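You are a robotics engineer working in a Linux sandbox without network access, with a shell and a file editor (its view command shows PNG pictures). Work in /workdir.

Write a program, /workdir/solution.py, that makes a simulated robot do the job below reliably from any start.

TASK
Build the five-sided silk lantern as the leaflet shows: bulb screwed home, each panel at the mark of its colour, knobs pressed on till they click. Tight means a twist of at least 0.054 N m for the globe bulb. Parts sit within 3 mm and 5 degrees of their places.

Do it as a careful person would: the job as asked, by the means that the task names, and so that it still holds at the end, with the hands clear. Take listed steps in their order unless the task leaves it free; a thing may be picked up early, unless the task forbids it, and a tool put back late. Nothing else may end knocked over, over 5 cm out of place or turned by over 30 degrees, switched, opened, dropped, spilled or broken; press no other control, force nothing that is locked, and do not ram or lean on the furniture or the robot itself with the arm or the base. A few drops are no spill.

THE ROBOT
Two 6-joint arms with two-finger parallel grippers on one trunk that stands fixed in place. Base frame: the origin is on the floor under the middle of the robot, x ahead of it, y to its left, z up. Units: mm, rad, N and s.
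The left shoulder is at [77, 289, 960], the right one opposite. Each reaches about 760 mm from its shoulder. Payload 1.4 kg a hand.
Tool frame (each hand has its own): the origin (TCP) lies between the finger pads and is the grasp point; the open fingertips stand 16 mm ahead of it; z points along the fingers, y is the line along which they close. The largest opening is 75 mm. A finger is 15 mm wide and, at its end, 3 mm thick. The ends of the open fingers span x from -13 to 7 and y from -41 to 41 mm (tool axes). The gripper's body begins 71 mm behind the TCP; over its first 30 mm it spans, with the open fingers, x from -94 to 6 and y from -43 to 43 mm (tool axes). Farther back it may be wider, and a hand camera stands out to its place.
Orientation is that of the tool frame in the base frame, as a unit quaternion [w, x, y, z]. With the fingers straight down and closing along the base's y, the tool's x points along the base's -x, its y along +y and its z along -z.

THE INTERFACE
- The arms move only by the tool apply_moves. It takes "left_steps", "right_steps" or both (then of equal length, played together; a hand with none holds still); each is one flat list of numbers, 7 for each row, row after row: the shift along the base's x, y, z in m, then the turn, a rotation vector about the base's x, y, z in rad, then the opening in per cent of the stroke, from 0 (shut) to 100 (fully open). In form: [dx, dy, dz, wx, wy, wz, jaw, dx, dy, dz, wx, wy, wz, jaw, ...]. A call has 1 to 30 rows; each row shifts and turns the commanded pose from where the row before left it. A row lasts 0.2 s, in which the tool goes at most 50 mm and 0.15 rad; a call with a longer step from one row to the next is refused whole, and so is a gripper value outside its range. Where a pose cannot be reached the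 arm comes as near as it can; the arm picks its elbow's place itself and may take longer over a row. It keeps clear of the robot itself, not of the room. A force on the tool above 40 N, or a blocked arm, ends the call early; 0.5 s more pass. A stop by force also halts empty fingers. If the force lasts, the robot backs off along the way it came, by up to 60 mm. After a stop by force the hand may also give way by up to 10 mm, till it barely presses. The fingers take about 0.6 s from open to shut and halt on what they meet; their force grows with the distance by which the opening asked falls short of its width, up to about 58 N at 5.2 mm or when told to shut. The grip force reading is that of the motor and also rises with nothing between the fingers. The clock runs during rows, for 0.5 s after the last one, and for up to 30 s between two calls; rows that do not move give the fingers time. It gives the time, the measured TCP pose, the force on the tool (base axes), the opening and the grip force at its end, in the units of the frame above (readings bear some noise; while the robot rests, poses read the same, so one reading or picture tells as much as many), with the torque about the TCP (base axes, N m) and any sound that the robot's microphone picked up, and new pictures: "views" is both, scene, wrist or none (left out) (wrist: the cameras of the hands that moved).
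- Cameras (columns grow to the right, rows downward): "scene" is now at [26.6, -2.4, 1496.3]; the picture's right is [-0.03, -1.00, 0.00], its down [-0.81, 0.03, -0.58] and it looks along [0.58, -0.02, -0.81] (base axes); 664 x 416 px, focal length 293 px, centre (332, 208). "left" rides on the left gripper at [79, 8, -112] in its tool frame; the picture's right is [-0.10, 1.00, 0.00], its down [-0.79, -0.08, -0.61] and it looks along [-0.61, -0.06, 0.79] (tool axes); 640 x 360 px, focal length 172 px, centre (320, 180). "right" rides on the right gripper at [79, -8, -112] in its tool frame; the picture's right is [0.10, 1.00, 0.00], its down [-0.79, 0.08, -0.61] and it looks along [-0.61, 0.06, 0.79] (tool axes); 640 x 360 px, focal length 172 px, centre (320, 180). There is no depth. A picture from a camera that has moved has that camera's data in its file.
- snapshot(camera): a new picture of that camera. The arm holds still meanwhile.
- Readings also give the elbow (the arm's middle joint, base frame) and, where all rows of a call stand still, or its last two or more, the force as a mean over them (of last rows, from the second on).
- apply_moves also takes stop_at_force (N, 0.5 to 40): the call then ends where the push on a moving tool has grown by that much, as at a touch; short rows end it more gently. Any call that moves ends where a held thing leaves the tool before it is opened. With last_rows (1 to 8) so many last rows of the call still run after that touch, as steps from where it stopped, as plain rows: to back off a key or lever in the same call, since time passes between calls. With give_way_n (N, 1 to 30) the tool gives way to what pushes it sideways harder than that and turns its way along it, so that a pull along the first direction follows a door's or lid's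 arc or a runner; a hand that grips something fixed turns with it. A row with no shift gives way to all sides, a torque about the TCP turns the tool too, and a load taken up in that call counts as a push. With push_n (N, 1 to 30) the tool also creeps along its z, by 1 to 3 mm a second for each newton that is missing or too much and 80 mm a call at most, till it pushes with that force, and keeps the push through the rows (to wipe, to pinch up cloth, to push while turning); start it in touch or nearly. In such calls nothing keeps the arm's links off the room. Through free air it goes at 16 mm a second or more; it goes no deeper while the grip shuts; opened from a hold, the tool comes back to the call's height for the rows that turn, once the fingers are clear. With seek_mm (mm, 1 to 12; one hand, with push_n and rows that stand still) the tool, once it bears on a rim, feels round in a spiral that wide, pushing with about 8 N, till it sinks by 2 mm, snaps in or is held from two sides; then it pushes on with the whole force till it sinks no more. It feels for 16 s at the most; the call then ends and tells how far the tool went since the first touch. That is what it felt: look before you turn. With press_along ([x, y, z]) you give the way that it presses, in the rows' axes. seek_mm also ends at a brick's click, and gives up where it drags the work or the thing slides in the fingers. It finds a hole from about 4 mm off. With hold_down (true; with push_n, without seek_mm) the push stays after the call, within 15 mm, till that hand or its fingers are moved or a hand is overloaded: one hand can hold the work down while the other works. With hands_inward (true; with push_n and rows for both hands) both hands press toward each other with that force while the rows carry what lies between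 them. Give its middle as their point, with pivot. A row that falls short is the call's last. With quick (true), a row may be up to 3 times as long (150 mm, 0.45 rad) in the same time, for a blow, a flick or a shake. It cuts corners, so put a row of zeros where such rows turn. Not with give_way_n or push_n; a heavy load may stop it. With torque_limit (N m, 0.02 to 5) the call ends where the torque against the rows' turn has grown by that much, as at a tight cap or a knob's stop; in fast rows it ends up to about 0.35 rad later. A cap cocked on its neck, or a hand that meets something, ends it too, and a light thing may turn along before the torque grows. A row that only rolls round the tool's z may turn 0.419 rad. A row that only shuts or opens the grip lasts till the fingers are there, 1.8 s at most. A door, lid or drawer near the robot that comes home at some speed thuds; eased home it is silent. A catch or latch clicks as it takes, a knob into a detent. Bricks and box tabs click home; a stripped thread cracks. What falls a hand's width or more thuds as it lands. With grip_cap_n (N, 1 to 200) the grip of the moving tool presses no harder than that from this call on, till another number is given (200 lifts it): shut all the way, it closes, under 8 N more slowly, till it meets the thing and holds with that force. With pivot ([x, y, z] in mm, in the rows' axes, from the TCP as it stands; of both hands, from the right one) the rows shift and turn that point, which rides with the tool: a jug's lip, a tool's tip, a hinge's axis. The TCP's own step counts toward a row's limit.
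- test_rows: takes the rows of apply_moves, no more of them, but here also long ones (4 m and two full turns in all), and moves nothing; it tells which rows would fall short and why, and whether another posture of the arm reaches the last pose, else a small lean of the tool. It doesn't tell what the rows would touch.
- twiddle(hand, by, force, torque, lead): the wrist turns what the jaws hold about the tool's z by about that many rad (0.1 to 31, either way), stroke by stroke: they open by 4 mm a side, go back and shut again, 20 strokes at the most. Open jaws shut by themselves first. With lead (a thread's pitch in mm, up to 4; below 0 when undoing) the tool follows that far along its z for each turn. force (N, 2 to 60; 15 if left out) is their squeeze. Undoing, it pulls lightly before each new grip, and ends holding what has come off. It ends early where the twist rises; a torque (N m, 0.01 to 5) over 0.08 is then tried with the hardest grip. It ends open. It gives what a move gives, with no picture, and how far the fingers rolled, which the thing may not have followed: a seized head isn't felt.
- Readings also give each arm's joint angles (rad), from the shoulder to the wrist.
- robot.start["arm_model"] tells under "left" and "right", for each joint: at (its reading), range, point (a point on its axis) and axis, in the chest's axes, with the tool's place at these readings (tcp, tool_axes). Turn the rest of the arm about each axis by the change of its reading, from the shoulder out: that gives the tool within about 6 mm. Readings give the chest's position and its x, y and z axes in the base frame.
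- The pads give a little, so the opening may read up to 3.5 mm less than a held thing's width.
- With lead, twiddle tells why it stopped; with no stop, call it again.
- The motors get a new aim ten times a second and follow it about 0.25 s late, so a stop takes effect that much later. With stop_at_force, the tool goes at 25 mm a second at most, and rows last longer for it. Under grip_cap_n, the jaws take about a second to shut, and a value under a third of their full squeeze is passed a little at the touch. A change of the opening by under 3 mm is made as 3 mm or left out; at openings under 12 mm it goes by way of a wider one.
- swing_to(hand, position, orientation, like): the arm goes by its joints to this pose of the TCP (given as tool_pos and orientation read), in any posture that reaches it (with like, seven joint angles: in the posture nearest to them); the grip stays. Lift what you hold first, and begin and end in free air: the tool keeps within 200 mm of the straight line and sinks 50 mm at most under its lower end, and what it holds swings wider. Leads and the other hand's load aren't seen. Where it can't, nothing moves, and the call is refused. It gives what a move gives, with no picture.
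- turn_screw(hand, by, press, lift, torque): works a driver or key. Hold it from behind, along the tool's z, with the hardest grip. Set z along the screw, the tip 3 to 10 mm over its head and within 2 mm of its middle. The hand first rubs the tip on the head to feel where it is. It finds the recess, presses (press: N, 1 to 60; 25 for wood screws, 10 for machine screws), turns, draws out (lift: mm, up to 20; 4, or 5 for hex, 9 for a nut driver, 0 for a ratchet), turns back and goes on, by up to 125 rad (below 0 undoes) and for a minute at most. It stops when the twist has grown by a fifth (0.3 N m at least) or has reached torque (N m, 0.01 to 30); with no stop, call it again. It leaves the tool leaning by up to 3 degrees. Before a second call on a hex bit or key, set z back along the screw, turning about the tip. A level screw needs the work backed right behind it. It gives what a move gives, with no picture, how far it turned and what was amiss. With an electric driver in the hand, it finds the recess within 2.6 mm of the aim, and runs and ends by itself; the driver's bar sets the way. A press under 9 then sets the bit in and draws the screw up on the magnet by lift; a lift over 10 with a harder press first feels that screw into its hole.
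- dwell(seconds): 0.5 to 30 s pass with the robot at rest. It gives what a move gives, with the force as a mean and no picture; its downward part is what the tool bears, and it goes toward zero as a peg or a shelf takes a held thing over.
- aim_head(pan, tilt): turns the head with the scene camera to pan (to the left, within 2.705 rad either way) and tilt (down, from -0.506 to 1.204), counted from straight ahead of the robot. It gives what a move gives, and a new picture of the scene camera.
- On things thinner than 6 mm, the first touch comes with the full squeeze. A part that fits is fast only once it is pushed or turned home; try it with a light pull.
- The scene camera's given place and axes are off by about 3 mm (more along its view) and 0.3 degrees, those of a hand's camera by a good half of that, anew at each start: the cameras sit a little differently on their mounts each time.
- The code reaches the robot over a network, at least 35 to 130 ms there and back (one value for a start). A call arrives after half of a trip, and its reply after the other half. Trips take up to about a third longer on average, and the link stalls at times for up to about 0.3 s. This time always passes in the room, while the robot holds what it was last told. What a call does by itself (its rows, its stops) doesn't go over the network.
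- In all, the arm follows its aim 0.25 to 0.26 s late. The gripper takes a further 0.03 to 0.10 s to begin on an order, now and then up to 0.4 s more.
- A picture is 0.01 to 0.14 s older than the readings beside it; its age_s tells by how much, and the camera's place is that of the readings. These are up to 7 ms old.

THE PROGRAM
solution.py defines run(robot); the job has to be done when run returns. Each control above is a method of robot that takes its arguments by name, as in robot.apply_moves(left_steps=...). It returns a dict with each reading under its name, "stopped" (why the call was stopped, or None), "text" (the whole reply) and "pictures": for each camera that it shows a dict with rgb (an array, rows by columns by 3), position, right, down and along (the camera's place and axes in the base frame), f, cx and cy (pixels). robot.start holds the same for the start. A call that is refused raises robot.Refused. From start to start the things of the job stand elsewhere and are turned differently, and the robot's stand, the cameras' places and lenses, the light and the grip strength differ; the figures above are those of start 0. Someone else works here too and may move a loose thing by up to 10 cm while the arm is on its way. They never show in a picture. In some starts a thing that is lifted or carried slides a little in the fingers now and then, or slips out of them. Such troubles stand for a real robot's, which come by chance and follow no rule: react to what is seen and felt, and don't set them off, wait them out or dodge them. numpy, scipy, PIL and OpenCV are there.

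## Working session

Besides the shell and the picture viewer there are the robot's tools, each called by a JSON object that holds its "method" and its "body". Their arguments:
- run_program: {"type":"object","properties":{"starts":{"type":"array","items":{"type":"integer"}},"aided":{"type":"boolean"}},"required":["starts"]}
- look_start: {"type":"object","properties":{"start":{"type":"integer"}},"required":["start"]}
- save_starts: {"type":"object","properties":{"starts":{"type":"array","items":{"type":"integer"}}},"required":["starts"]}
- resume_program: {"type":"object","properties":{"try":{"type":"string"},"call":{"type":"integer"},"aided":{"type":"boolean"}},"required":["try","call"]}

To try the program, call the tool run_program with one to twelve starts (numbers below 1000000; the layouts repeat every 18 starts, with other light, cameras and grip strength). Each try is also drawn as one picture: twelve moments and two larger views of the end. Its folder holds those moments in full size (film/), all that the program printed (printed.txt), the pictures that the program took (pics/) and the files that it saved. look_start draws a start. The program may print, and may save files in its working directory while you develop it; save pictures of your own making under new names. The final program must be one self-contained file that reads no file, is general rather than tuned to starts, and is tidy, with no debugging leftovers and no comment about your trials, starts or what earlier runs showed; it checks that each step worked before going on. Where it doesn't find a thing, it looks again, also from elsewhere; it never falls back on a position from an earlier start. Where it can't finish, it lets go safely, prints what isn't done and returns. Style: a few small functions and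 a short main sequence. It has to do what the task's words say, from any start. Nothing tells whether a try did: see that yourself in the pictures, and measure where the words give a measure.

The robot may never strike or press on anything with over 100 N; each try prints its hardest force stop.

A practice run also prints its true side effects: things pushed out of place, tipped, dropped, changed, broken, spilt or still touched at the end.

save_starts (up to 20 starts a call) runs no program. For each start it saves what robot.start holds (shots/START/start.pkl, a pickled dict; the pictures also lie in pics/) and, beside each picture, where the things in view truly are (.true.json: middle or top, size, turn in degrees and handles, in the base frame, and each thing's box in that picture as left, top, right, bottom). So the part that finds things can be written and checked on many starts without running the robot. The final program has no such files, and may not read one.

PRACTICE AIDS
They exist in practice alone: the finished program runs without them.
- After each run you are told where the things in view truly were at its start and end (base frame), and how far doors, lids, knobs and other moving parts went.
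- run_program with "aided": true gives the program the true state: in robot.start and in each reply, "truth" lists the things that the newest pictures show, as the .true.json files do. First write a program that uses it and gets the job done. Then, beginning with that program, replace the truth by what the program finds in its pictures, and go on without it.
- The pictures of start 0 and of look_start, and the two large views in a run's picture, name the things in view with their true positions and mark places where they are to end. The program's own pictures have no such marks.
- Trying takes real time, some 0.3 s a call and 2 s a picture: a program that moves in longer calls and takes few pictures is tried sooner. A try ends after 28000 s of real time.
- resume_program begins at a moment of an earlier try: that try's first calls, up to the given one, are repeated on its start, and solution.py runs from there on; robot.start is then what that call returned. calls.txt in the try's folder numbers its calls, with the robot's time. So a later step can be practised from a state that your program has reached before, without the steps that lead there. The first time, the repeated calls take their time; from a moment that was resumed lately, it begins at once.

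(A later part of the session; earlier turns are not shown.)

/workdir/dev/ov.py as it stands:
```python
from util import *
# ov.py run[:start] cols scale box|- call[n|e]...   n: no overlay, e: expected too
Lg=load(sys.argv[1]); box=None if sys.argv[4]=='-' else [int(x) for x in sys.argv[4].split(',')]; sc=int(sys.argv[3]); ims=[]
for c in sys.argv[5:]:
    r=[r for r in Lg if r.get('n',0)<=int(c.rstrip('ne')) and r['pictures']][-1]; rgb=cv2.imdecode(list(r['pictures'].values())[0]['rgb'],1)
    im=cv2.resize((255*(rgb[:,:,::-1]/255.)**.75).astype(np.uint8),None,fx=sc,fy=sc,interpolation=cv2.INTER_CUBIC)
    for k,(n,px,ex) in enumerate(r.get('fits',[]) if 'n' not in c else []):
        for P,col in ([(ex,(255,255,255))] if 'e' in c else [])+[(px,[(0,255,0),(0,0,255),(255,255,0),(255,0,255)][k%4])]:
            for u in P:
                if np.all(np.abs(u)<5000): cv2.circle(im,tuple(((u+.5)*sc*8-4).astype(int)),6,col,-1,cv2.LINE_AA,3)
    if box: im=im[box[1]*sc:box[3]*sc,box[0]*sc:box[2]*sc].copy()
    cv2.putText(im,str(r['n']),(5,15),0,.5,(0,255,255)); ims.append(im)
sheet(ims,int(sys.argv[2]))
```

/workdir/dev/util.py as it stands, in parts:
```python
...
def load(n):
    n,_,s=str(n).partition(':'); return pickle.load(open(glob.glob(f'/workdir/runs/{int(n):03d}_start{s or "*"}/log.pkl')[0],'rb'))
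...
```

```bash
cd /workdir; sed -n '/CHECKPOINT s9/,$p' runs/032_start2/say.txt | cut -c1-170 | head -150
```

```text
292 CHECKPOINT s9
292 ['red', 'yellow', 'green', 'purple', 'blue'] ['yellow panel', 'blue panel', 'green panel', 'red panel', 'purple panel']
292 TAKE yellow panel right cost 0.4 lean 20 20 [377.1 -382.2 746.5]
294     r see panel rack 255/0.70 [1.1 0.6 1.2 -0.2 0.1 0.2] 
294     r see yellow panel 42/0.79 [-2.2 0.3 -0.1 -0.1 0.0 -0.3] 
297     r see yellow panel 47/0.45 [0.5 0.1 0.0 1.1 -0.0 0.3] BAD
297 SETBACK the yellow panel is not where it was ['set_panel', 'build_in', 'bring', 'take', 'close_in', 'sight']
299 TAKE yellow panel right cost 0.4 lean 20 20 [376.0 -380.8 746.5]
301     r see panel rack 255/0.71 [-0.3 -1.2 0.4 -0.2 0.1 -0.0] 
301     r see yellow panel 47/0.82 [-0.9 0.4 -0.1 0.1 0.0 -0.1] 
307     r see yellow panel 45/0.57 [1.1 -0.2 0.1 0.6 -0.1 0.6] 
311   gripped 3.2 [-1.2 0.0 -1.4 0.0 0.1 0.0] F [-0.1 -0.5 1.1]
313     r held yellow panel 55/0.60 [-1.4 0.7 4.7 -0.4 0.2 -0.6] 
315     r held yellow panel 57/0.62 [0.6 0.1 -0.1 -0.0 0.2 0.0] 
315     r see base 617/0.78 [-1.2 1.4 -2.9 0.6 0.3 0.4] 
316    glide [1.7 2.3 129.8 0.8 -1.6 -0.2] F [1.4 1.0 6.5] o 3.2
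317     r held yellow panel 62/0.67 [0.4 0.0 -0.6 -0.0 0.0 -0.1] 
317     r see base 515/0.68 [-1.1 1.3 -0.2 0.1 0.1 0.1] 
317    settle [2.1 1.2 130.4 0.7 -1.6 -0.3] F [1.4 1.0 6.5] o 3.2
318    dip [8.2 4.4 129.2 0.7 -1.7 -0.3] F [-1.3 -0.4 11.0] o 3.2
319    dip [3.7 1.7 113.7 -0.6 0.5 -0.3] F [0.2 0.3 0.0] o 3.2
320    dip [6.2 2.6 119.9 0.0 -0.3 -0.3] F [1.4 0.8 -0.6] o 3.2
327    settle [1.8 1.2 120.0 -0.2 0.3 -0.1] F [0.7 0.8 0.2] o 3.2
328    dip [-0.5 -0.6 110.0 -1.2 1.8 -0.2] F [0.4 -0.2 0.4] o 3.2
329    dip [-1.9 -1.4 104.5 -1.8 2.5 -0.2] F [-0.4 -0.5 0.1] o 3.2
330    glide [-3.2 -1.0 74.3 -0.2 0.4 -0.2] F [1.3 0.3 0.3] o 3.2
331    glide [-2.1 -0.0 44.4 -0.0 0.2 -0.2] F [0.1 0.8 -0.5] o 3.2
332    glide [-1.6 0.8 19.9 0.3 -0.1 -0.1] F [-1.6 -0.4 4.7] o 3.2
333    glide [-0.9 1.1 11.9 0.4 -0.3 -0.1] F [-4.1 0.5 13.7] o 3.2
334    glide [-1.3 1.0 10.4 0.3 -0.2 -0.1] F [-3.6 0.5 12.0] o 3.2
335    STIR [-1.7 0.8 7.8 0.3 -0.3 -0.6] F [-0.6 0.7 7.8] o 3.2
336    glide [-1.0 1.3 7.3 0.4 -0.3 -0.6] F [-2.8 -0.9 10.3] o 3.2
337    STIR [-1.2 0.7 6.0 0.2 -0.4 -0.7] F [-0.1 -0.1 8.4] o 3.2
338    glide [-1.1 1.4 5.5 0.3 -0.3 -0.5] F [-2.2 -0.5 9.2] o 3.2
339    STIR [1.0 1.2 -2.5 0.1 -0.5 -0.6] F [0.6 0.7 3.9] o 3.2
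340    glide [1.2 2.1 -1.6 0.3 -0.4 -0.4] F [-0.5 -0.1 -0.4] o 3.2
341    bear [1.3 1.7 -2.0 0.2 -0.5 -0.5] F [-0.5 0.3 0.2] o 3.2
342    bear [1.8 1.8 -2.0 0.2 -0.5 -0.5] F [-1.0 -0.3 -0.5] o 3.2
345     r see base 580/0.74 [0.3 2.2 1.0 0.2 -0.1 -0.1] 
345     r see yellow panel 12/0.60 [0.1 -0.1 -0.0 0.1 0.1 -0.2] 
345    truth yellow [-57.9 -0.6 89.0] y90 t0;
346 CHECKPOINT s10
346 TAKE blue panel right cost 0.3 lean 11 10 [379.1 -417.6 746.5]
348     r see panel rack 271/0.72 [-2.2 -3.4 1.4 -0.2 0.2 -0.0] 
348     r see blue panel 43/0.75 [-0.8 0.1 -0.1 -0.4 0.0 -0.1] 
351     r see blue panel 39/0.55 [0.2 -0.7 -0.2 0.4 -0.1 0.6] 
355   gripped 3.2 [-0.5 0.0 -1.8 0.0 -0.0 0.0] F [0.6 0.4 2.4]
357     r held blue panel 53/0.60 [-5.6 1.4 7.3 -0.6 -0.7 -0.1] 
359     r held blue panel 56/0.65 [-2.0 0.2 6.7 0.1 -0.0 0.3] 
359     r see base 615/0.75 [-2.9 -1.1 -2.6 -0.3 0.3 0.2] 
360    glide [-1.5 3.7 115.7 0.3 0.3 0.4] F [1.7 -0.7 0.1] o 3.2
361     r held blue panel 55/0.73 [-0.1 -0.1 -0.2 0.0 -0.1 0.1] 
361     r see base 590/0.72 [-0.0 -0.3 0.1 0.0 0.0 -0.1] 
365    settle [0.5 -0.8 114.8 -0.2 -0.3 -0.1] F [2.1 -0.9 0.4] o 3.2
366    dip [-1.8 -0.2 111.4 0.0 0.4 -0.2] F [0.2 -0.0 0.1] o 3.2
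367    dip [-2.1 -0.0 107.0 0.3 0.9 -0.2] F [0.1 -0.6 1.1] o 3.2
368    glide [1.4 0.5 107.8 -1.0 -2.8 -0.2] F [0.3 1.5 15.1] o 3.2
369    STIR [0.5 2.8 107.5 -0.7 -2.7 -1.0] F [0.4 1.6 12.2] o 3.2
370    glide [0.8 2.5 106.8 -0.8 -2.6 -0.9] F [-2.4 2.1 20.2] o 3.2
371    STIR [1.2 3.7 107.7 -0.6 -2.9 -0.8] F [-0.3 0.8 12.1] o 3.2
372    glide [1.9 3.1 106.8 -0.6 -2.8 -0.7] F [-1.9 2.1 21.0] o 3.2
373    STIR [1.7 4.5 107.5 -0.4 -2.9 -0.8] F [0.7 0.2 12.0] o 3.2
374    glide [1.8 3.3 107.0 -0.4 -2.8 -0.8] F [-0.4 2.2 20.7] o 3.2
375    STIR [2.6 4.6 107.5 -0.2 -3.1 -0.8] F [-1.1 1.1 11.9] o 3.2
376    glide [3.3 2.8 106.6 -0.4 -2.9 -0.7] F [-1.5 2.2 21.0] o 3.2
377    STIR [3.0 4.7 107.3 -0.0 -3.0 -0.7] F [-0.3 0.3 10.3] o 3.2
378    glide [3.4 3.0 106.8 -0.3 -3.0 -0.6] F [-0.6 2.3 20.7] o 3.2
379    STIR [3.2 4.6 107.5 -0.0 -3.1 -0.8] F [-0.5 0.4 12.8] o 3.2
380    glide [3.8 3.1 106.8 -0.3 -3.1 -0.7] F [-1.2 2.5 20.9] o 3.2
381    STIR [3.6 3.8 107.3 -0.3 -3.2 -0.9] F [-0.6 1.1 10.9] o 3.2
382    glide [3.8 2.8 106.7 -0.4 -3.1 -0.9] F [-0.7 0.6 21.0] o 3.2
383    STIR [4.0 4.1 107.5 -0.3 -3.4 -0.8] F [0.2 -0.0 12.4] o 3.2
383 SETBACK the blue panel does not go home ['set_panel', 'build_in', 'bring', 'put', 'sink']
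385    glide [5.1 2.6 121.2 -0.3 -3.1 -0.9] F [-1.1 0.4 0.5] o 3.2
386    glide [72.8 -29.2 236.3 -5.7 -14.9 -0.8] F [-1.5 1.3 -2.5] o 3.2
387     r held blue panel 53/0.61 [4.5 -0.0 3.3 0.0 2.6 -0.2] 
389     r held blue panel 54/0.62 [0.2 -0.1 -0.1 0.0 0.1 0.1] 
389     r see base 623/0.74 [-0.8 0.3 0.1 0.0 0.1 -0.0] 
390    glide [-1.3 -0.7 122.4 -0.4 -0.4 -0.3] F [0.9 -0.6 4.8] o 3.2
391     r held blue panel 50/0.65 [0.7 -0.0 0.1 0.0 0.3 0.0] 
391     r see base 575/0.70 [1.0 0.1 -0.1 0.0 -0.1 0.0] 
398    settle [1.5 -2.0 123.1 -0.8 -1.0 -0.0] F [0.8 0.0 1.6] o 3.2
399    dip [1.2 -2.2 122.6 -0.8 -0.8 -0.1] F [-1.0 0.2 8.6] o 3.2
400    dip [1.8 -2.4 122.9 -0.8 -0.9 -0.2] F [-1.5 0.3 6.6] o 3.2
401    dip [7.1 -2.9 129.6 -1.5 -3.2 -0.3] F [1.1 -0.1 0.2] o 3.2
408    settle [5.0 -3.4 129.1 -1.6 -2.9 -0.0] F [1.5 -0.7 0.2] o 3.2
409    dip [-0.3 -0.9 107.3 0.0 0.5 -0.0] F [0.1 0.3 1.0] o 3.2
410    dip [-2.1 -0.0 100.6 0.4 1.4 -0.0] F [-0.9 -0.0 1.0] o 3.2
411    glide [1.5 -5.0 101.2 -2.1 -2.5 -0.2] F [-0.3 -0.2 16.2] o 3.2
412    STIR [0.9 -8.5 101.2 -3.3 -2.2 -0.7] F [0.2 0.4 11.4] o 3.2
413    glide [4.7 -11.4 100.6 -3.6 -2.7 -0.4] F [-1.4 1.6 20.6] o 3.2
414    STIR [4.1 -16.9 100.5 -5.5 -2.2 -0.7] F [1.3 -1.0 10.8] o 3.2
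415    glide [6.0 -19.7 99.9 -5.1 -2.7 -0.3] F [-1.5 0.4 20.0] o 3.2
416    STIR [4.2 -20.8 100.0 -7.2 -1.6 -0.6] F [0.8 -0.9 9.6] o 3.2
417    glide [5.9 -25.6 99.2 -6.2 -2.6 -0.7] F [-1.7 0.6 19.2] o 3.2
418    STIR [3.5 -25.4 99.3 -8.5 -1.3 -0.7] F [-0.2 -0.2 10.7] o 3.2
419    glide [6.9 -29.8 98.3 -6.8 -2.5 -0.4] F [-0.5 0.1 17.6] o 3.2
420    STIR [0.1 -28.1 98.3 -9.3 -0.3 -0.6] F [-0.6 -1.3 9.6] o 3.2
421    glide [4.6 -33.2 97.0 -7.6 -1.9 -0.6] F [-1.5 0.8 18.2] o 3.2
422    STIR [-13.8 -8.5 73.4 -5.6 3.5 -0.3] F [-0.0 -0.2 0.3] o 3.2
423    glide [-3.0 -6.4 43.4 -1.4 0.3 -0.3] F [0.8 0.0 0.8] o 3.2
424    glide [0.9 -8.5 13.0 -1.7 -0.2 0.1] F [0.5 -0.2 1.3] o 3.2
424 SETBACK the blue panel does not go home ['set_panel', 'build_in', 'bring', 'put', 'sink']
426    glide [2.8 -9.0 33.3 -1.9 -1.0 0.0] F [-0.6 -0.9 -0.5] o 3.2
427    glide [5.1 -10.4 135.4 -2.3 -1.8 -0.0] F [-1.0 0.9 -1.6] o 3.2
428     r held blue panel 44/0.55 [1.0 -0.1 -0.4 0.1 0.8 0.0] 
430     r held blue panel 55/0.70 [0.7 -0.1 -0.3 0.0 0.3 0.1] 
430     r see base 572/0.70 [-0.9 0.5 -0.6 -0.1 0.1 -0.1] 
431    glide [-3.3 0.2 120.2 -0.1 -0.0 -0.4] F [1.9 -1.2 4.0] o 3.2
432     r held blue panel 45/0.67 [-0.0 -0.1 -0.1 0.0 -0.0 0.0] 
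432     r see base 590/0.71 [0.1 0.3 0.4 0.0 -0.0 0.0] 
439    settle [2.4 -1.3 121.0 -0.6 -1.1 -0.2] F [1.3 -1.0 3.9] o 3.2
440    dip [1.8 -1.9 120.3 -0.6 -0.9 -0.2] F [-1.4 -0.4 7.6] o 3.2
441    dip [1.7 -2.5 120.4 -0.7 -0.9 -0.4] F [-0.5 0.2 6.2] o 3.2
442    dip [6.4 -2.7 127.0 -1.5 -2.9 -0.3] F [1.7 -0.4 0.2] o 3.2
449    settle [5.0 -3.4 126.8 -1.5 -2.8 -0.1] F [1.8 -1.1 0.7] o 3.2
450    dip [0.6 -1.2 108.2 -0.1 0.1 -0.1] F [-0.7 -0.4 -0.1] o 3.2
451    dip [-2.0 -0.4 101.3 0.3 1.2 -0.1] F [-0.1 -0.7 0.4] o 3.2
452    glide [2.5 -6.6 99.2 -2.3 -2.6 -0.2] F [-1.6 0.5 15.3] o 3.2
453    glide [5.8 -9.7 98.8 -2.8 -3.0 -0.4] F [-1.2 0.3 21.0] o 3.2
454    STIR [6.4 -12.9 98.7 -4.2 -2.8 -0.6] F [0.3 -1.1 11.4] o 3.2
455    glide [8.6 -15.6 98.2 -4.3 -3.1 -0.3] F [-2.4 1.0 19.1] o 3.2
456    STIR [6.8 -17.9 98.5 -6.0 -2.3 -0.7] F [-1.0 -0.1 9.8] o 3.2
457    glide [8.6 -21.2 98.0 -5.5 -3.0 -0.4] F [-2.3 0.4 18.9] o 3.2
458    STIR [6.5 -22.3 97.5 -7.3 -1.9 -0.6] F [1.0 -0.5 10.9] o 3.2
459    glide [9.1 -26.8 97.1 -6.1 -3.0 -0.2] F [-1.5 0.4 17.9] o 3.2
460    STIR [4.2 -26.3 96.8 -8.2 -1.3 -0.7] F [-1.8 1.0 9.9] o 3.2
461    glide [9.1 -30.4 96.5 -6.8 -2.9 -0.5] F [-1.4 -0.1 17.5] o 3.2
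462    STIR [3.0 -28.7 96.4 -9.2 -0.8 -0.6] F [0.0 0.2 10.0] o 3.2
463    glide [8.2 -33.4 95.2 -7.4 -2.5 -0.4] F [-1.3 0.3 19.5] o 3.2
464    STIR [-13.1 -8.4 70.6 -5.1 3.3 -0.5] F [1.2 0.1 0.4] o 3.2
465    glide [-1.5 -7.5 41.0 -1.6 0.2 -0.2] F [-0.7 -1.2 1.1] o 3.2
465 SETBACK the blue panel does not go home ['set_panel', 'build_in', 'bring', 'put', 'sink']
467    glide [2.3 -8.5 60.5 -1.7 -0.5 -0.2] F [-0.6 -1.1 -0.9] o 3.2
467 SETBACK no grasp takes the blue panel to its place ['persist', 'set_panel', 'build_in', 'bring', 'next_move']
```

```bash
cd /workdir/dev; python ov.py 32:2 4 3 260,30,380,230 351 357e 359e 361e 313e 315e 317e 387e
```

```text
(no output)
```

View /workdir/tmp/a.png

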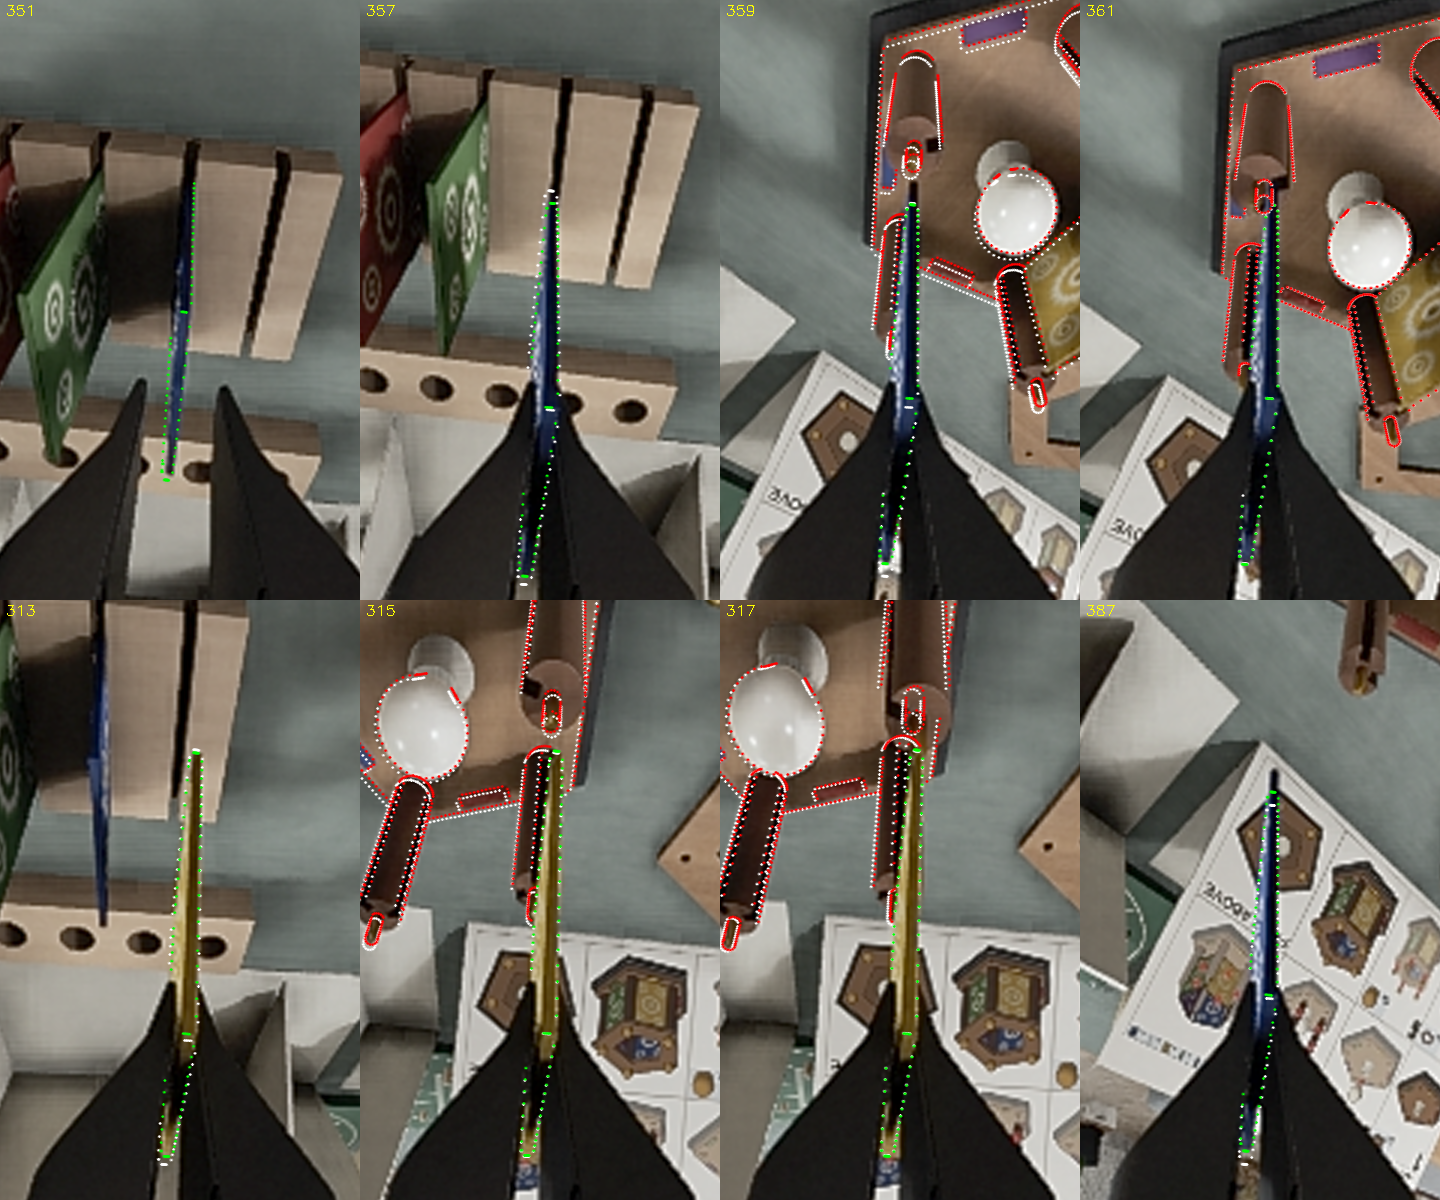

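```bash
cd /workdir/dev; python ov.py 32:2 7 5 300,70,340,235 357n 359n 361n 387n 313n 315n 317n
```

```text
(no output)
```

View /workdir/tmp/a.png

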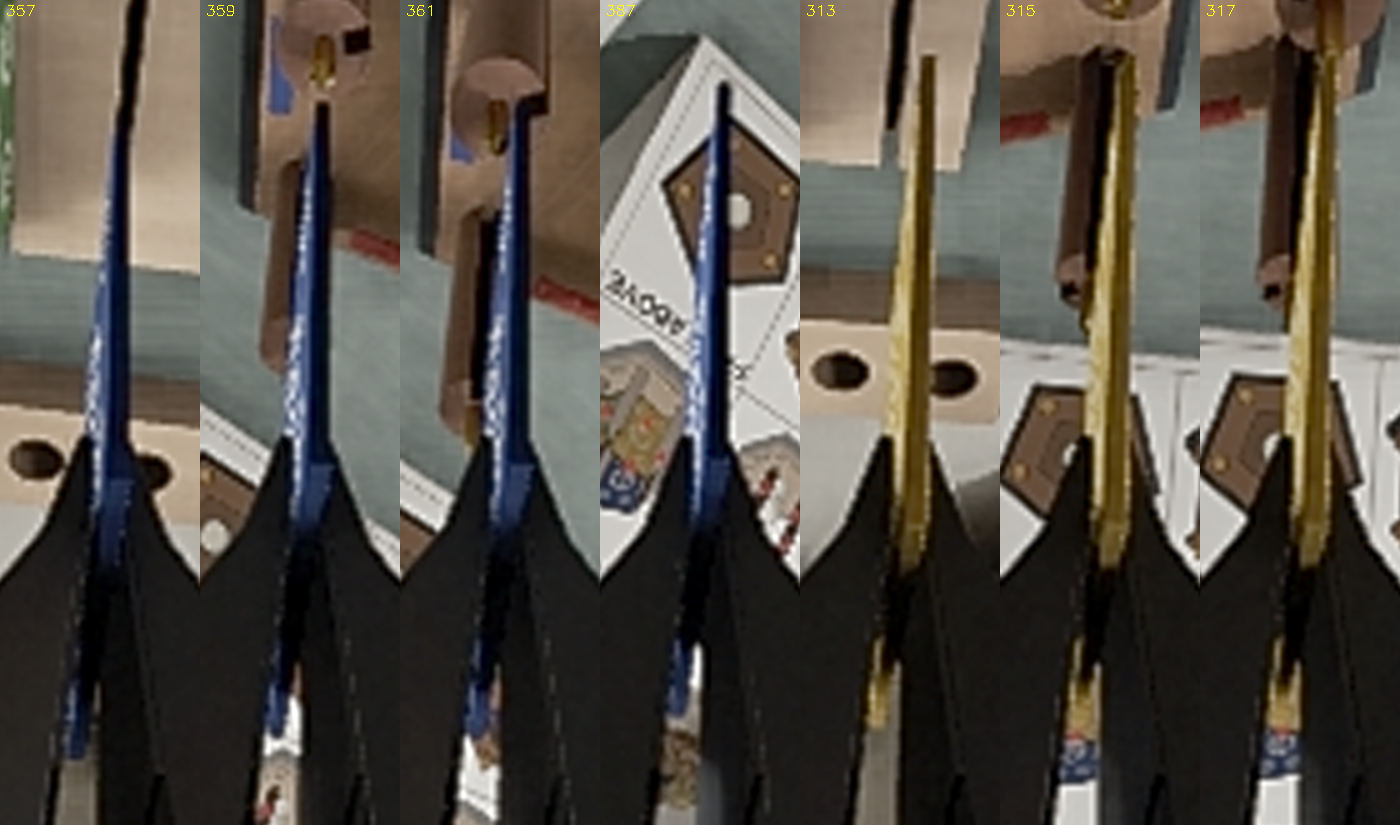

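View /workdir/runs/032_start2/film.png

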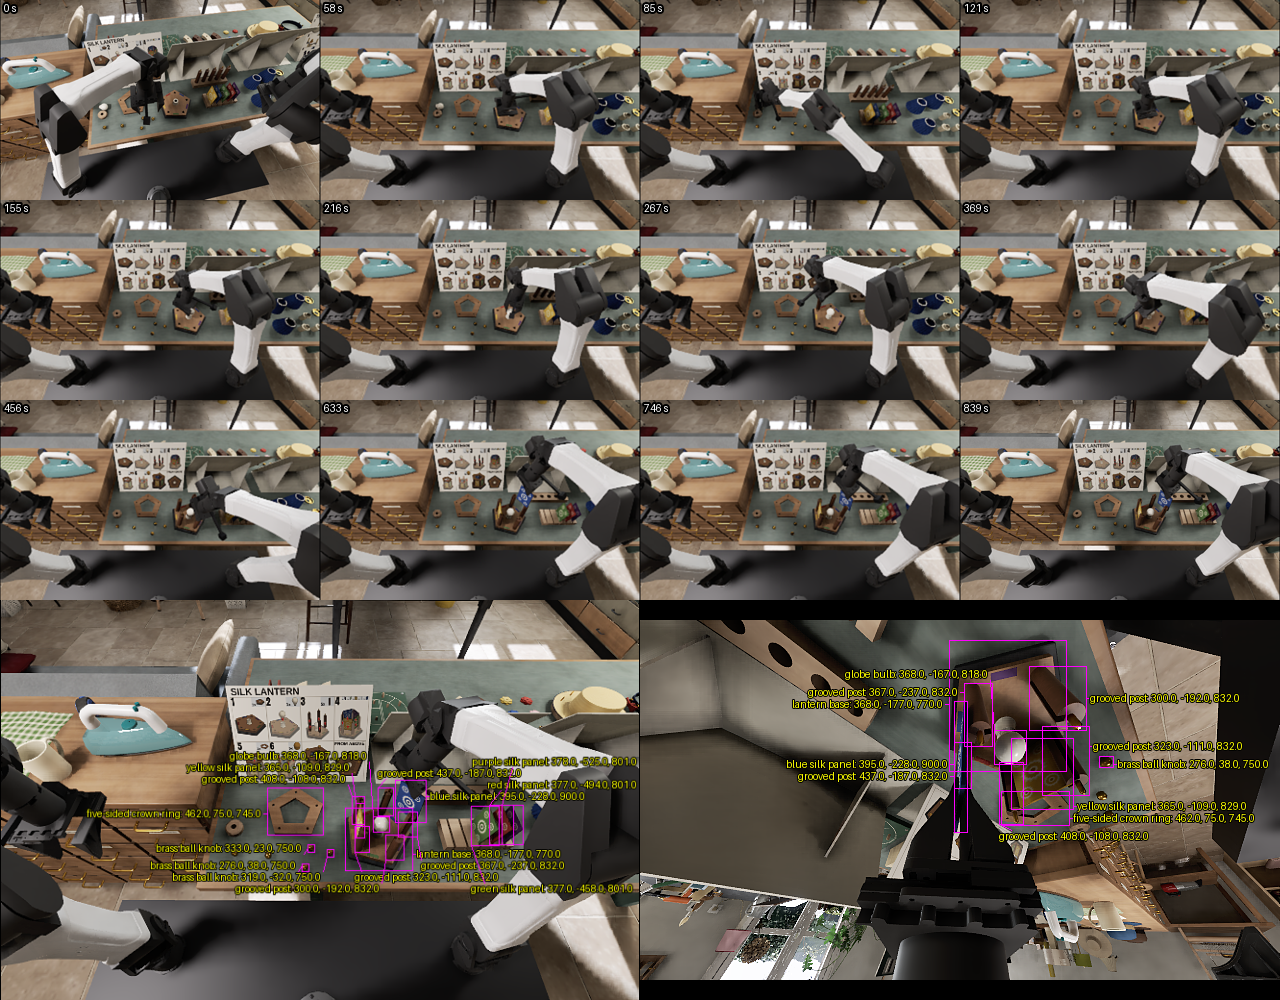

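```bash
cd /workdir; ls runs/032_start2 runs/032_start2/film; sed -n '/CHECKPOINT s8/,$p' runs/032_start6/say.txt | cut -c1-170 | head -90; grep -n SETBACK runs/032_start6/say.txt; sed -n '/CHECKPOINT s1/,$p' runs/032_start3/say.txt | cut -c1-170 | head
```

```text
runs/032_start2:
calls.txt
film
film.png
log.pkl
pics
printed.txt
say.txt
solution.py

runs/032_start2/film:
00_0s.png
01_58s.png
02_85s.png
03_121s.png
04_155s.png
05_216s.png
06_267s.png
07_369s.png
08_456s.png
09_633s.png
10_746s.png
11_839s.png
324 CHECKPOINT s8
326     r see panel rack 123/0.81 [-7.1 -6.6 -0.0 0.1 0.1 -0.3] 
326     r see panel 31/0.62 [-2.0 -0.3 -0.4 2.2 -0.2 0.3] 
326     r see panel 32/0.54 [-2.6 0.9 -0.0 -1.9 0.2 -0.2] 
326     r see panel 35/0.52 [0.1 0.6 -0.2 2.6 -0.3 1.3] 
326     r see panel 52/0.78 [-0.1 -0.6 -0.3 2.5 -0.4 1.8] 
326     r see panel 31/0.46 [1.6 -1.1 -0.0 -2.8 0.2 1.5] BAD
326    truth
327 CHECKPOINT s9
327 ['yellow', 'green', 'purple', 'blue', 'red'] ['yellow panel', 'blue panel', 'green panel', 'red panel', 'purple panel']
327 TAKE yellow panel right cost 0.5 lean 20 20 [311.0 -364.8 744.9]
329     r see panel rack 281/0.78 [0.6 2.8 3.5 -0.4 0.3 -0.7] 
329     r see yellow panel 38/0.75 [-2.4 1.0 -0.0 -0.3 0.0 -1.0] 
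332     r see yellow panel 32/0.43 [-0.4 0.4 -0.3 0.9 -0.1 0.1] BAD
332 SETBACK the yellow panel is not where it was ['set_panel', 'build_in', 'bring', 'take', 'close_in', 'sight']
334 TAKE yellow panel right cost 0.5 lean 20 20 [311.3 -360.8 744.9]
336     r see panel rack 281/0.79 [0.2 -0.5 -1.0 -0.1 0.3 0.1] 
336     r see yellow panel 49/0.88 [-0.6 0.7 -0.1 0.0 0.0 -0.1] 
340     r see yellow panel 44/0.51 [0.6 0.2 0.0 0.9 -0.1 0.2] 
343   gripped 3.1 [-2.0 0.0 -1.7 0.0 -0.2 0.0] F [0.3 0.0 1.0]
345     r held yellow panel 62/0.66 [-3.0 0.5 4.2 -0.5 -2.7 -0.4] 
347     r held yellow panel 66/0.73 [-1.6 0.6 1.2 -0.2 -2.4 0.3] 
347     r see base 641/0.72 [10.4 -0.5 -2.3 1.0 -0.7 -0.8] 
348    glide [1.7 3.3 115.8 0.4 0.1 0.5] F [0.1 -0.5 0.0] o 3.1
349     r held yellow panel 56/0.70 [0.4 -0.2 -0.2 0.1 0.1 0.1] 
349     r see base 632/0.70 [0.9 -0.8 -0.2 -0.0 -0.0 -0.1] 
356    settle [0.3 0.0 114.9 -0.1 0.0 0.2] F [0.1 0.7 0.6] o 3.1
357    dip [0.8 -0.2 111.9 0.1 -0.0 0.2] F [-0.8 0.9 0.7] o 3.1
358    dip [0.5 0.9 107.9 0.7 0.2 0.2] F [-0.1 0.4 0.3] o 3.1
359    dip [-4.7 0.4 118.3 -0.6 1.8 0.2] F [-0.4 -2.1 -0.1] o 3.1
360    settle [-0.2 -1.2 118.3 -0.7 0.5 0.2] F [0.4 -0.9 -0.2] o 3.1
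361    dip [0.0 0.7 110.3 0.6 0.6 0.2] F [0.0 -0.3 0.3] o 3.1
362    dip [-0.1 1.8 107.7 0.9 0.7 0.2] F [0.0 0.9 4.1] o 3.1
363    dip [-5.0 0.7 117.5 -0.3 2.4 0.3] F [-0.2 -2.4 1.4] o 3.1
368    settle [0.2 -1.7 117.8 -0.5 -0.0 0.2] F [-0.0 -0.8 -0.2] o 3.1
369    dip [-0.3 1.2 110.0 0.7 0.2 0.2] F [-0.2 0.8 -0.3] o 3.1
370    dip [-0.8 3.2 105.6 1.4 0.4 0.1] F [1.2 -0.3 0.8] o 3.1
371    glide [-0.7 2.5 73.5 0.4 0.2 -0.2] F [0.4 -2.2 -0.4] o 3.1
372    glide [-1.2 1.4 45.5 -0.1 0.3 -0.0] F [0.9 1.3 -0.0] o 3.1
373    glide [-2.4 0.9 13.3 -0.0 0.6 0.2] F [-0.2 -0.4 0.7] o 3.1
374    glide [-3.5 0.0 1.7 -0.5 0.7 -0.1] F [-1.3 -0.5 6.4] o 3.1
375    bear [-3.4 0.5 1.2 -0.3 0.7 -0.2] F [-1.1 0.6 8.1] o 3.1
376    bear [-3.2 0.2 1.7 -0.4 0.6 -0.2] F [-0.9 1.3 5.9] o 3.1
379     r see base 502/0.61 [-0.4 1.0 0.4 0.1 0.2 -0.0] 
379     r see yellow panel 22/1.00 [0.0 0.0 0.0 -0.1 0.1 -0.0] 
379    truth yellow [-59.2 -0.0 89.0] y-90 t0;
380 CHECKPOINT s10
380 TAKE blue panel right cost 0.3 lean 10 10 [309.4 -397.0 745.0]
382     r see panel rack 289/0.76 [-4.4 3.7 1.7 -0.2 0.5 0.3] 
382     r see blue panel 22/0.47 [5.0 -2.6 0.0 -2.6 0.4 0.1] BAD
382 SETBACK the blue panel is not where it was ['set_panel', 'build_in', 'bring', 'take', 'close_in', 'sight']
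384 TAKE blue panel right cost 0.3 lean 10 10 [308.4 -393.1 745.0]
386     r see panel rack 309/0.81 [-0.6 0.2 -0.1 -0.0 0.3 0.0] 
386     r see blue panel 29/0.62 [2.1 -1.4 0.0 -2.3 0.3 0.1] 
389     r see blue panel 20/0.25 [-1.9 0.1 -0.5 1.1 -0.0 -0.0] BAD
389 SETBACK the blue panel is not where it was ['set_panel', 'build_in', 'bring', 'take', 'close_in', 'sight']
391 TAKE blue panel right cost 0.3 lean 11 10 [310.7 -393.3 745.1]
393     r see panel rack 299/0.78 [-0.5 1.2 -0.4 0.0 0.0 -0.1] 
393     r see blue panel 26/0.46 [-2.6 -0.8 -0.0 0.1 -0.0 -0.2] BAD
393 SETBACK the blue panel is not where it was ['set_panel', 'build_in', 'bring', 'take', 'close_in', 'sight']
395 TAKE blue panel right cost 0.3 lean 11 10 [310.6 -392.3 745.0]
397     r see panel rack 290/0.77 [0.6 0.9 -0.2 0.0 0.1 0.3] 
397     r see blue panel 28/0.53 [-3.0 -0.1 -0.1 0.4 -0.1 -0.5] 
399     r see blue panel 18/0.22 [0.4 -1.1 0.0 0.7 -0.2 0.0] BAD
399 SETBACK the blue panel is not where it was ['persist', 'set_panel', 'build_in', 'bring', 'take', 'close_in', 'sight']
107:243 SETBACK no way for the right arm ['set_post', 'build_in', 'bring', 'put', 'go', 'travel']
183:332 SETBACK the yellow panel is not where it was ['set_panel', 'build_in', 'bring', 'take', 'close_in', 'sight']
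219:382 SETBACK the blue panel is not where it was ['set_panel', 'build_in', 'bring', 'take', 'close_in', 'sight']
224:389 SETBACK the blue panel is not where it was ['set_panel', 'build_in', 'bring', 'take', 'close_in', 'sight']
228:393 SETBACK the blue panel is not where it was ['set_panel', 'build_in', 'bring', 'take', 'close_in', 'sight']
233:399 SETBACK the blue panel is not where it was ['persist', 'set_panel', 'build_in', 'bring', 'take', 'close_in', 'sight']
29 CHECKPOINT s1
29 TAKE bulb left cost 0.6 lean 30 40 [315.8 253.3 745.7]
31   [apply_moves]  left hand out of reach, approached as far as the arm can: row 15 (row 15: the arm would meet the robot's body; short by 7.0 mm and 0.105 rad)
31 SETBACK the left arm was stopped: out of reach ['set_bulb', 'build_in', 'bring', 'take', 'close_in', 'go', 'travel', 'follow', 'follow', 'play']
34 TAKE bulb left cost 0.6 lean 30 40 [315.8 253.3 745.7]
35   [apply_moves]  left hand out of reach, approached as far as the arm can: row 2 (row 2: the arm would meet the robot's body; short by 5.0 mm and 0.052 rad)
35 SETBACK the left arm was stopped: out of reach ['set_bulb', 'build_in', 'bring', 'take', 'close_in', 'go', 'travel', 'follow', 'follow', 'play']
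38 TAKE bulb left cost 0.6 lean 30 40 [315.8 253.3 745.7]
39   [apply_moves]  left hand out of reach, approached as far as the arm can: row 1 (row 1: the arm would meet the robot's body; short by 11.0 mm and 0.052 rad)
39 SETBACK the left arm was stopped: out of reach ['set_bulb', 'build_in', 'bring', 'take', 'close_in', 'go', 'travel', 'follow', 'follow', 'play']
```

```bash
cd /workdir; python -c "
import cv2,numpy as np
ims=[cv2.resize(cv2.imread('runs/032_start2/film/'+f)[140:300,330:470],None,fx=4,fy=4,interpolation=cv2.INTER_CUBIC) for f in ('09_633s.png','10_746s.png')]
cv2.imwrite('tmp/b.png',np.hstack(ims))"; cd dev; python ov.py 32:6 3 3 200,30,380,200 326 382e 386e 393e 397e 397n
```

```text
(no output)
```

View /workdir/tmp/b.png

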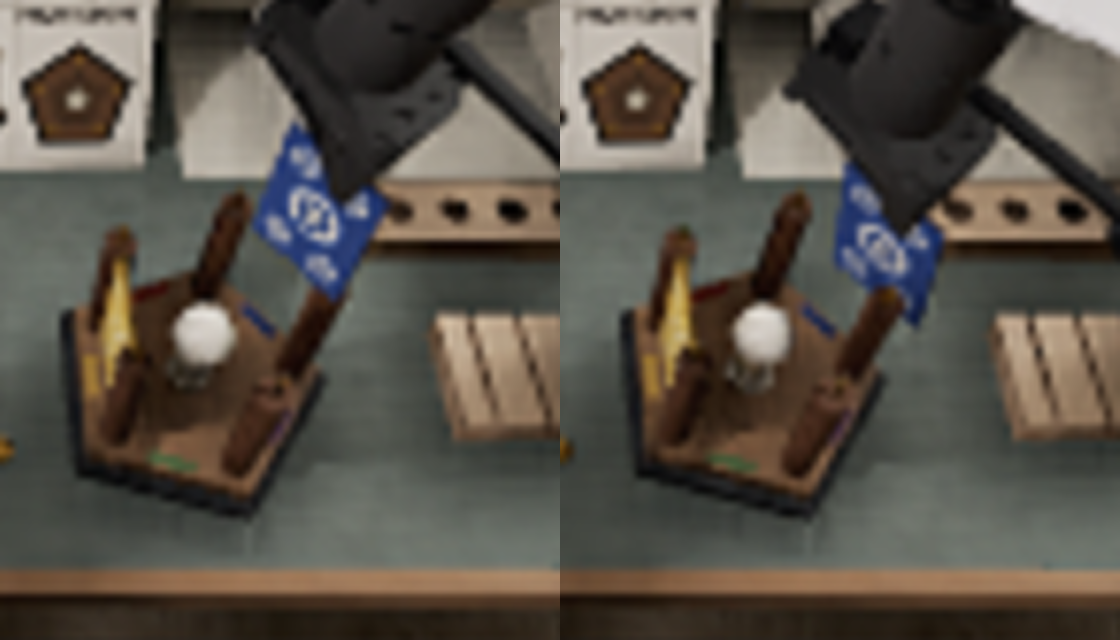

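View /workdir/tmp/a.png

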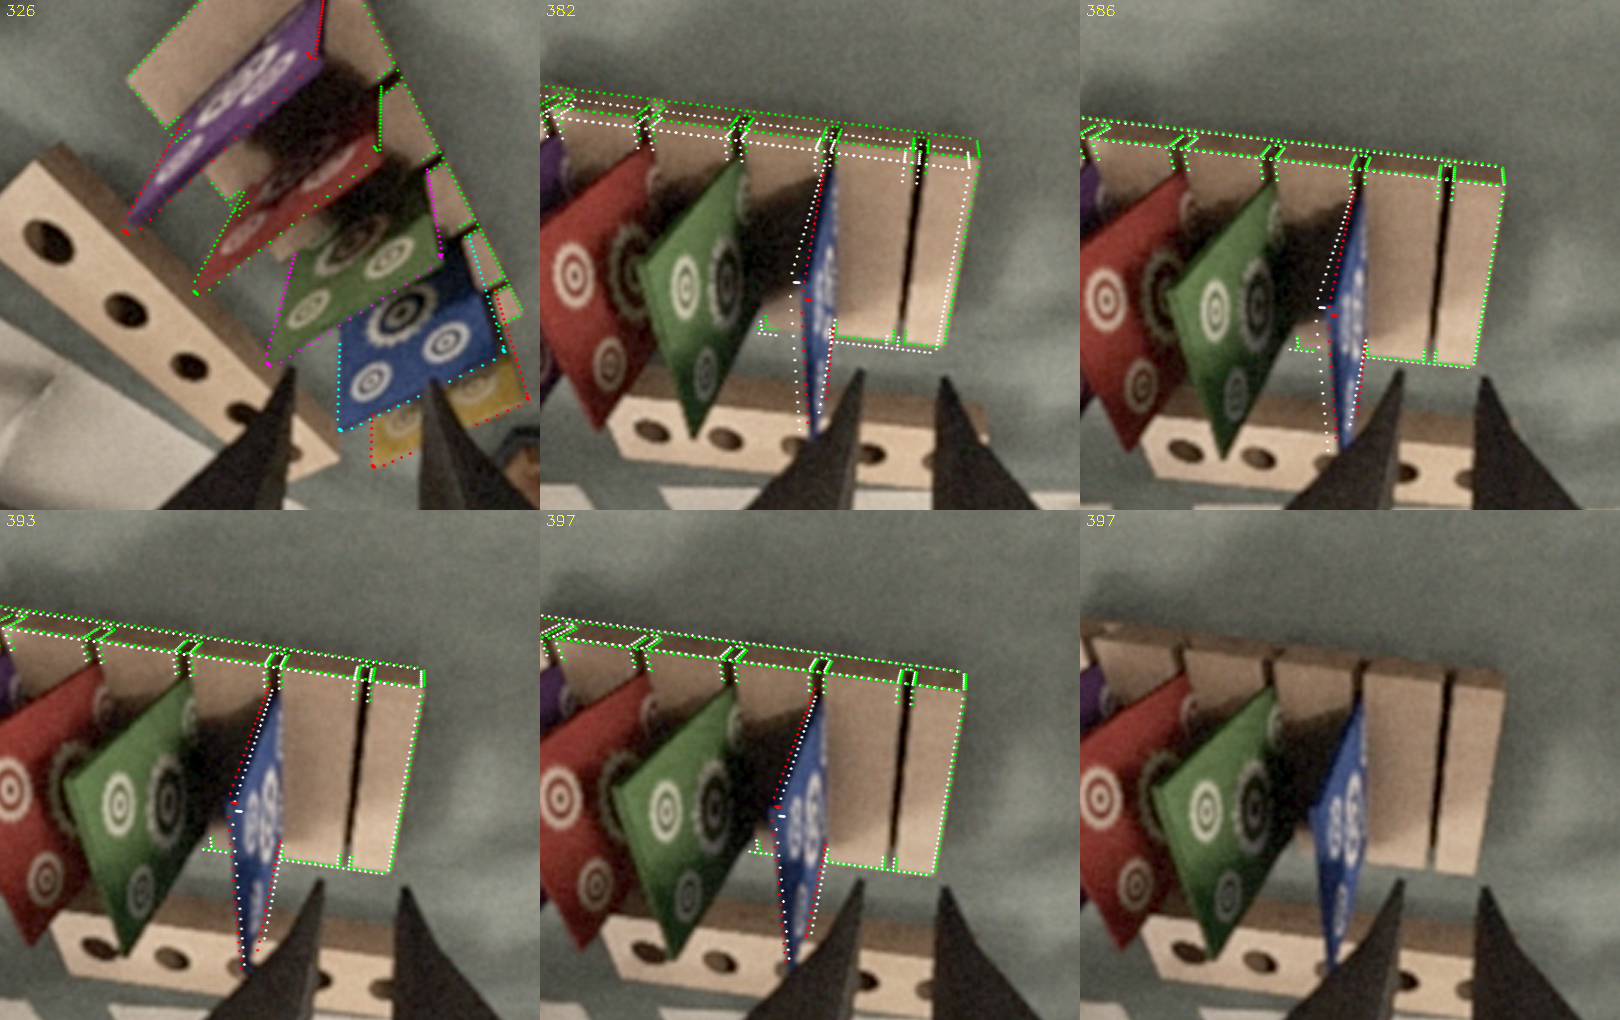

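```bash
cd /workdir/dev
cat > a51.py <<'E'
from util import *
D=[]
for run in ['31:1','31:2','32:1','32:2','32:6','32:3']:
    for r in load(run):
        f=r.get('follow')
        if not f or f['push'] or np.linalg.norm(f['force'])>3.5 or r.get('stopped') or 'out of reach' in r['text']: continue
        g=f['goal']; prev=f['q0']
        for x in g[::-1]:
            pass
        path=np.vstack([f['q0'],g]); 
        # last direction of each joint
        d=np.zeros(6)
        for j in range(6):
            k=len(path)-1
            while k>0 and abs(path[k,j]-path[-1,j])<0.004: k-=1
            d[j]=path[-1,j]-path[k,j]
        D.append((run,f['arm'],f['q'],f['aim']-f['q'],d,f['q']-f['q0'],g[-1]-f['q'],r['n'],f['held']))
pickle.dump(D,open('/workdir/tmp/lag.pkl','wb'))
print(len(D))
for run in sorted({d[0] for d in D}):
  for arm in('right','left'):
    S=[d for d in D if d[0]==run and d[1]==arm]
    if len(S)<8: continue
    lag=np.array([d[3] for d in S])*1e3; dr=np.array([d[4] for d in S]); mv=np.array([d[5] for d in S])
    print(run,arm,len(S),' '.join('J%d +%.0f(%.0f) %.0f(%.0f)'%(j+1,*[f(lag[(s*dr[:,j]>0.01)&(s*mv[:,j]>0.004),j]) for s in(1,-1) for f in(np.mean,np.std)]) for j in range(6)))
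E
python a51.py 2>/dev/null
```

```text
1072
31:1 right 152 J1 +4(4) -4(4) J2 +17(4) -22(8) J3 +9(7) -16(8) J4 +8(4) -14(5) J5 +10(7) -8(5) J6 +13(5) -16(5)
31:1 left 19 J1 +3(4) -7(4) J2 +12(9) -21(9) J3 +16(6) -8(8) J4 +8(2) -20(2) J5 +8(0) -13(1) J6 +10(2) -13(4)
31:2 right 159 J1 +7(4) -7(6) J2 +15(6) -24(7) J3 +10(5) -15(8) J4 +15(6) -12(4) J5 +14(3) -7(11) J6 +12(6) -18(6)
31:2 left 23 J1 +0(3) -7(5) J2 +21(6) -21(9) J3 +10(8) -23(10) J4 +10(4) -9(4) J5 +12(9) -10(2) J6 +12(4) -14(9)
32:1 right 201 J1 +7(5) -2(5) J2 +15(5) -22(11) J3 +9(7) -18(6) J4 +12(5) -13(5) J5 +11(3) -11(5) J6 +14(5) -14(6)
32:1 left 19 J1 +-3(3) -6(4) J2 +16(4) -20(10) J3 +17(9) -12(9) J4 +12(6) -23(7) J5 +10(3) -17(0) J6 +8(0) -15(5)
32:2 right 240 J1 +6(4) -5(5) J2 +20(6) -21(10) J3 +8(6) -21(10) J4 +16(8) -12(7) J5 +11(4) -16(8) J6 +12(4) -17(4)
32:3 right 11 J1 +4(1) -7(2) J2 +13(1) -16(4) J3 +12(2) -13(3) J4 +11(0) -12(2) J5 +nan(nan) -12(0) J6 +16(1) -19(4)
32:6 right 206 J1 +4(5) -9(4) J2 +17(6) -17(9) J3 +7(5) -23(8) J4 +12(5) -11(6) J5 +12(5) -14(5) J6 +11(4) -15(6)
32:6 left 33 J1 +-1(5) -3(3) J2 +20(4) -17(5) J3 +10(5) -26(2) J4 +16(2) -12(4) J5 +12(3) -11(8) J6 +6(0) -9(3)
```

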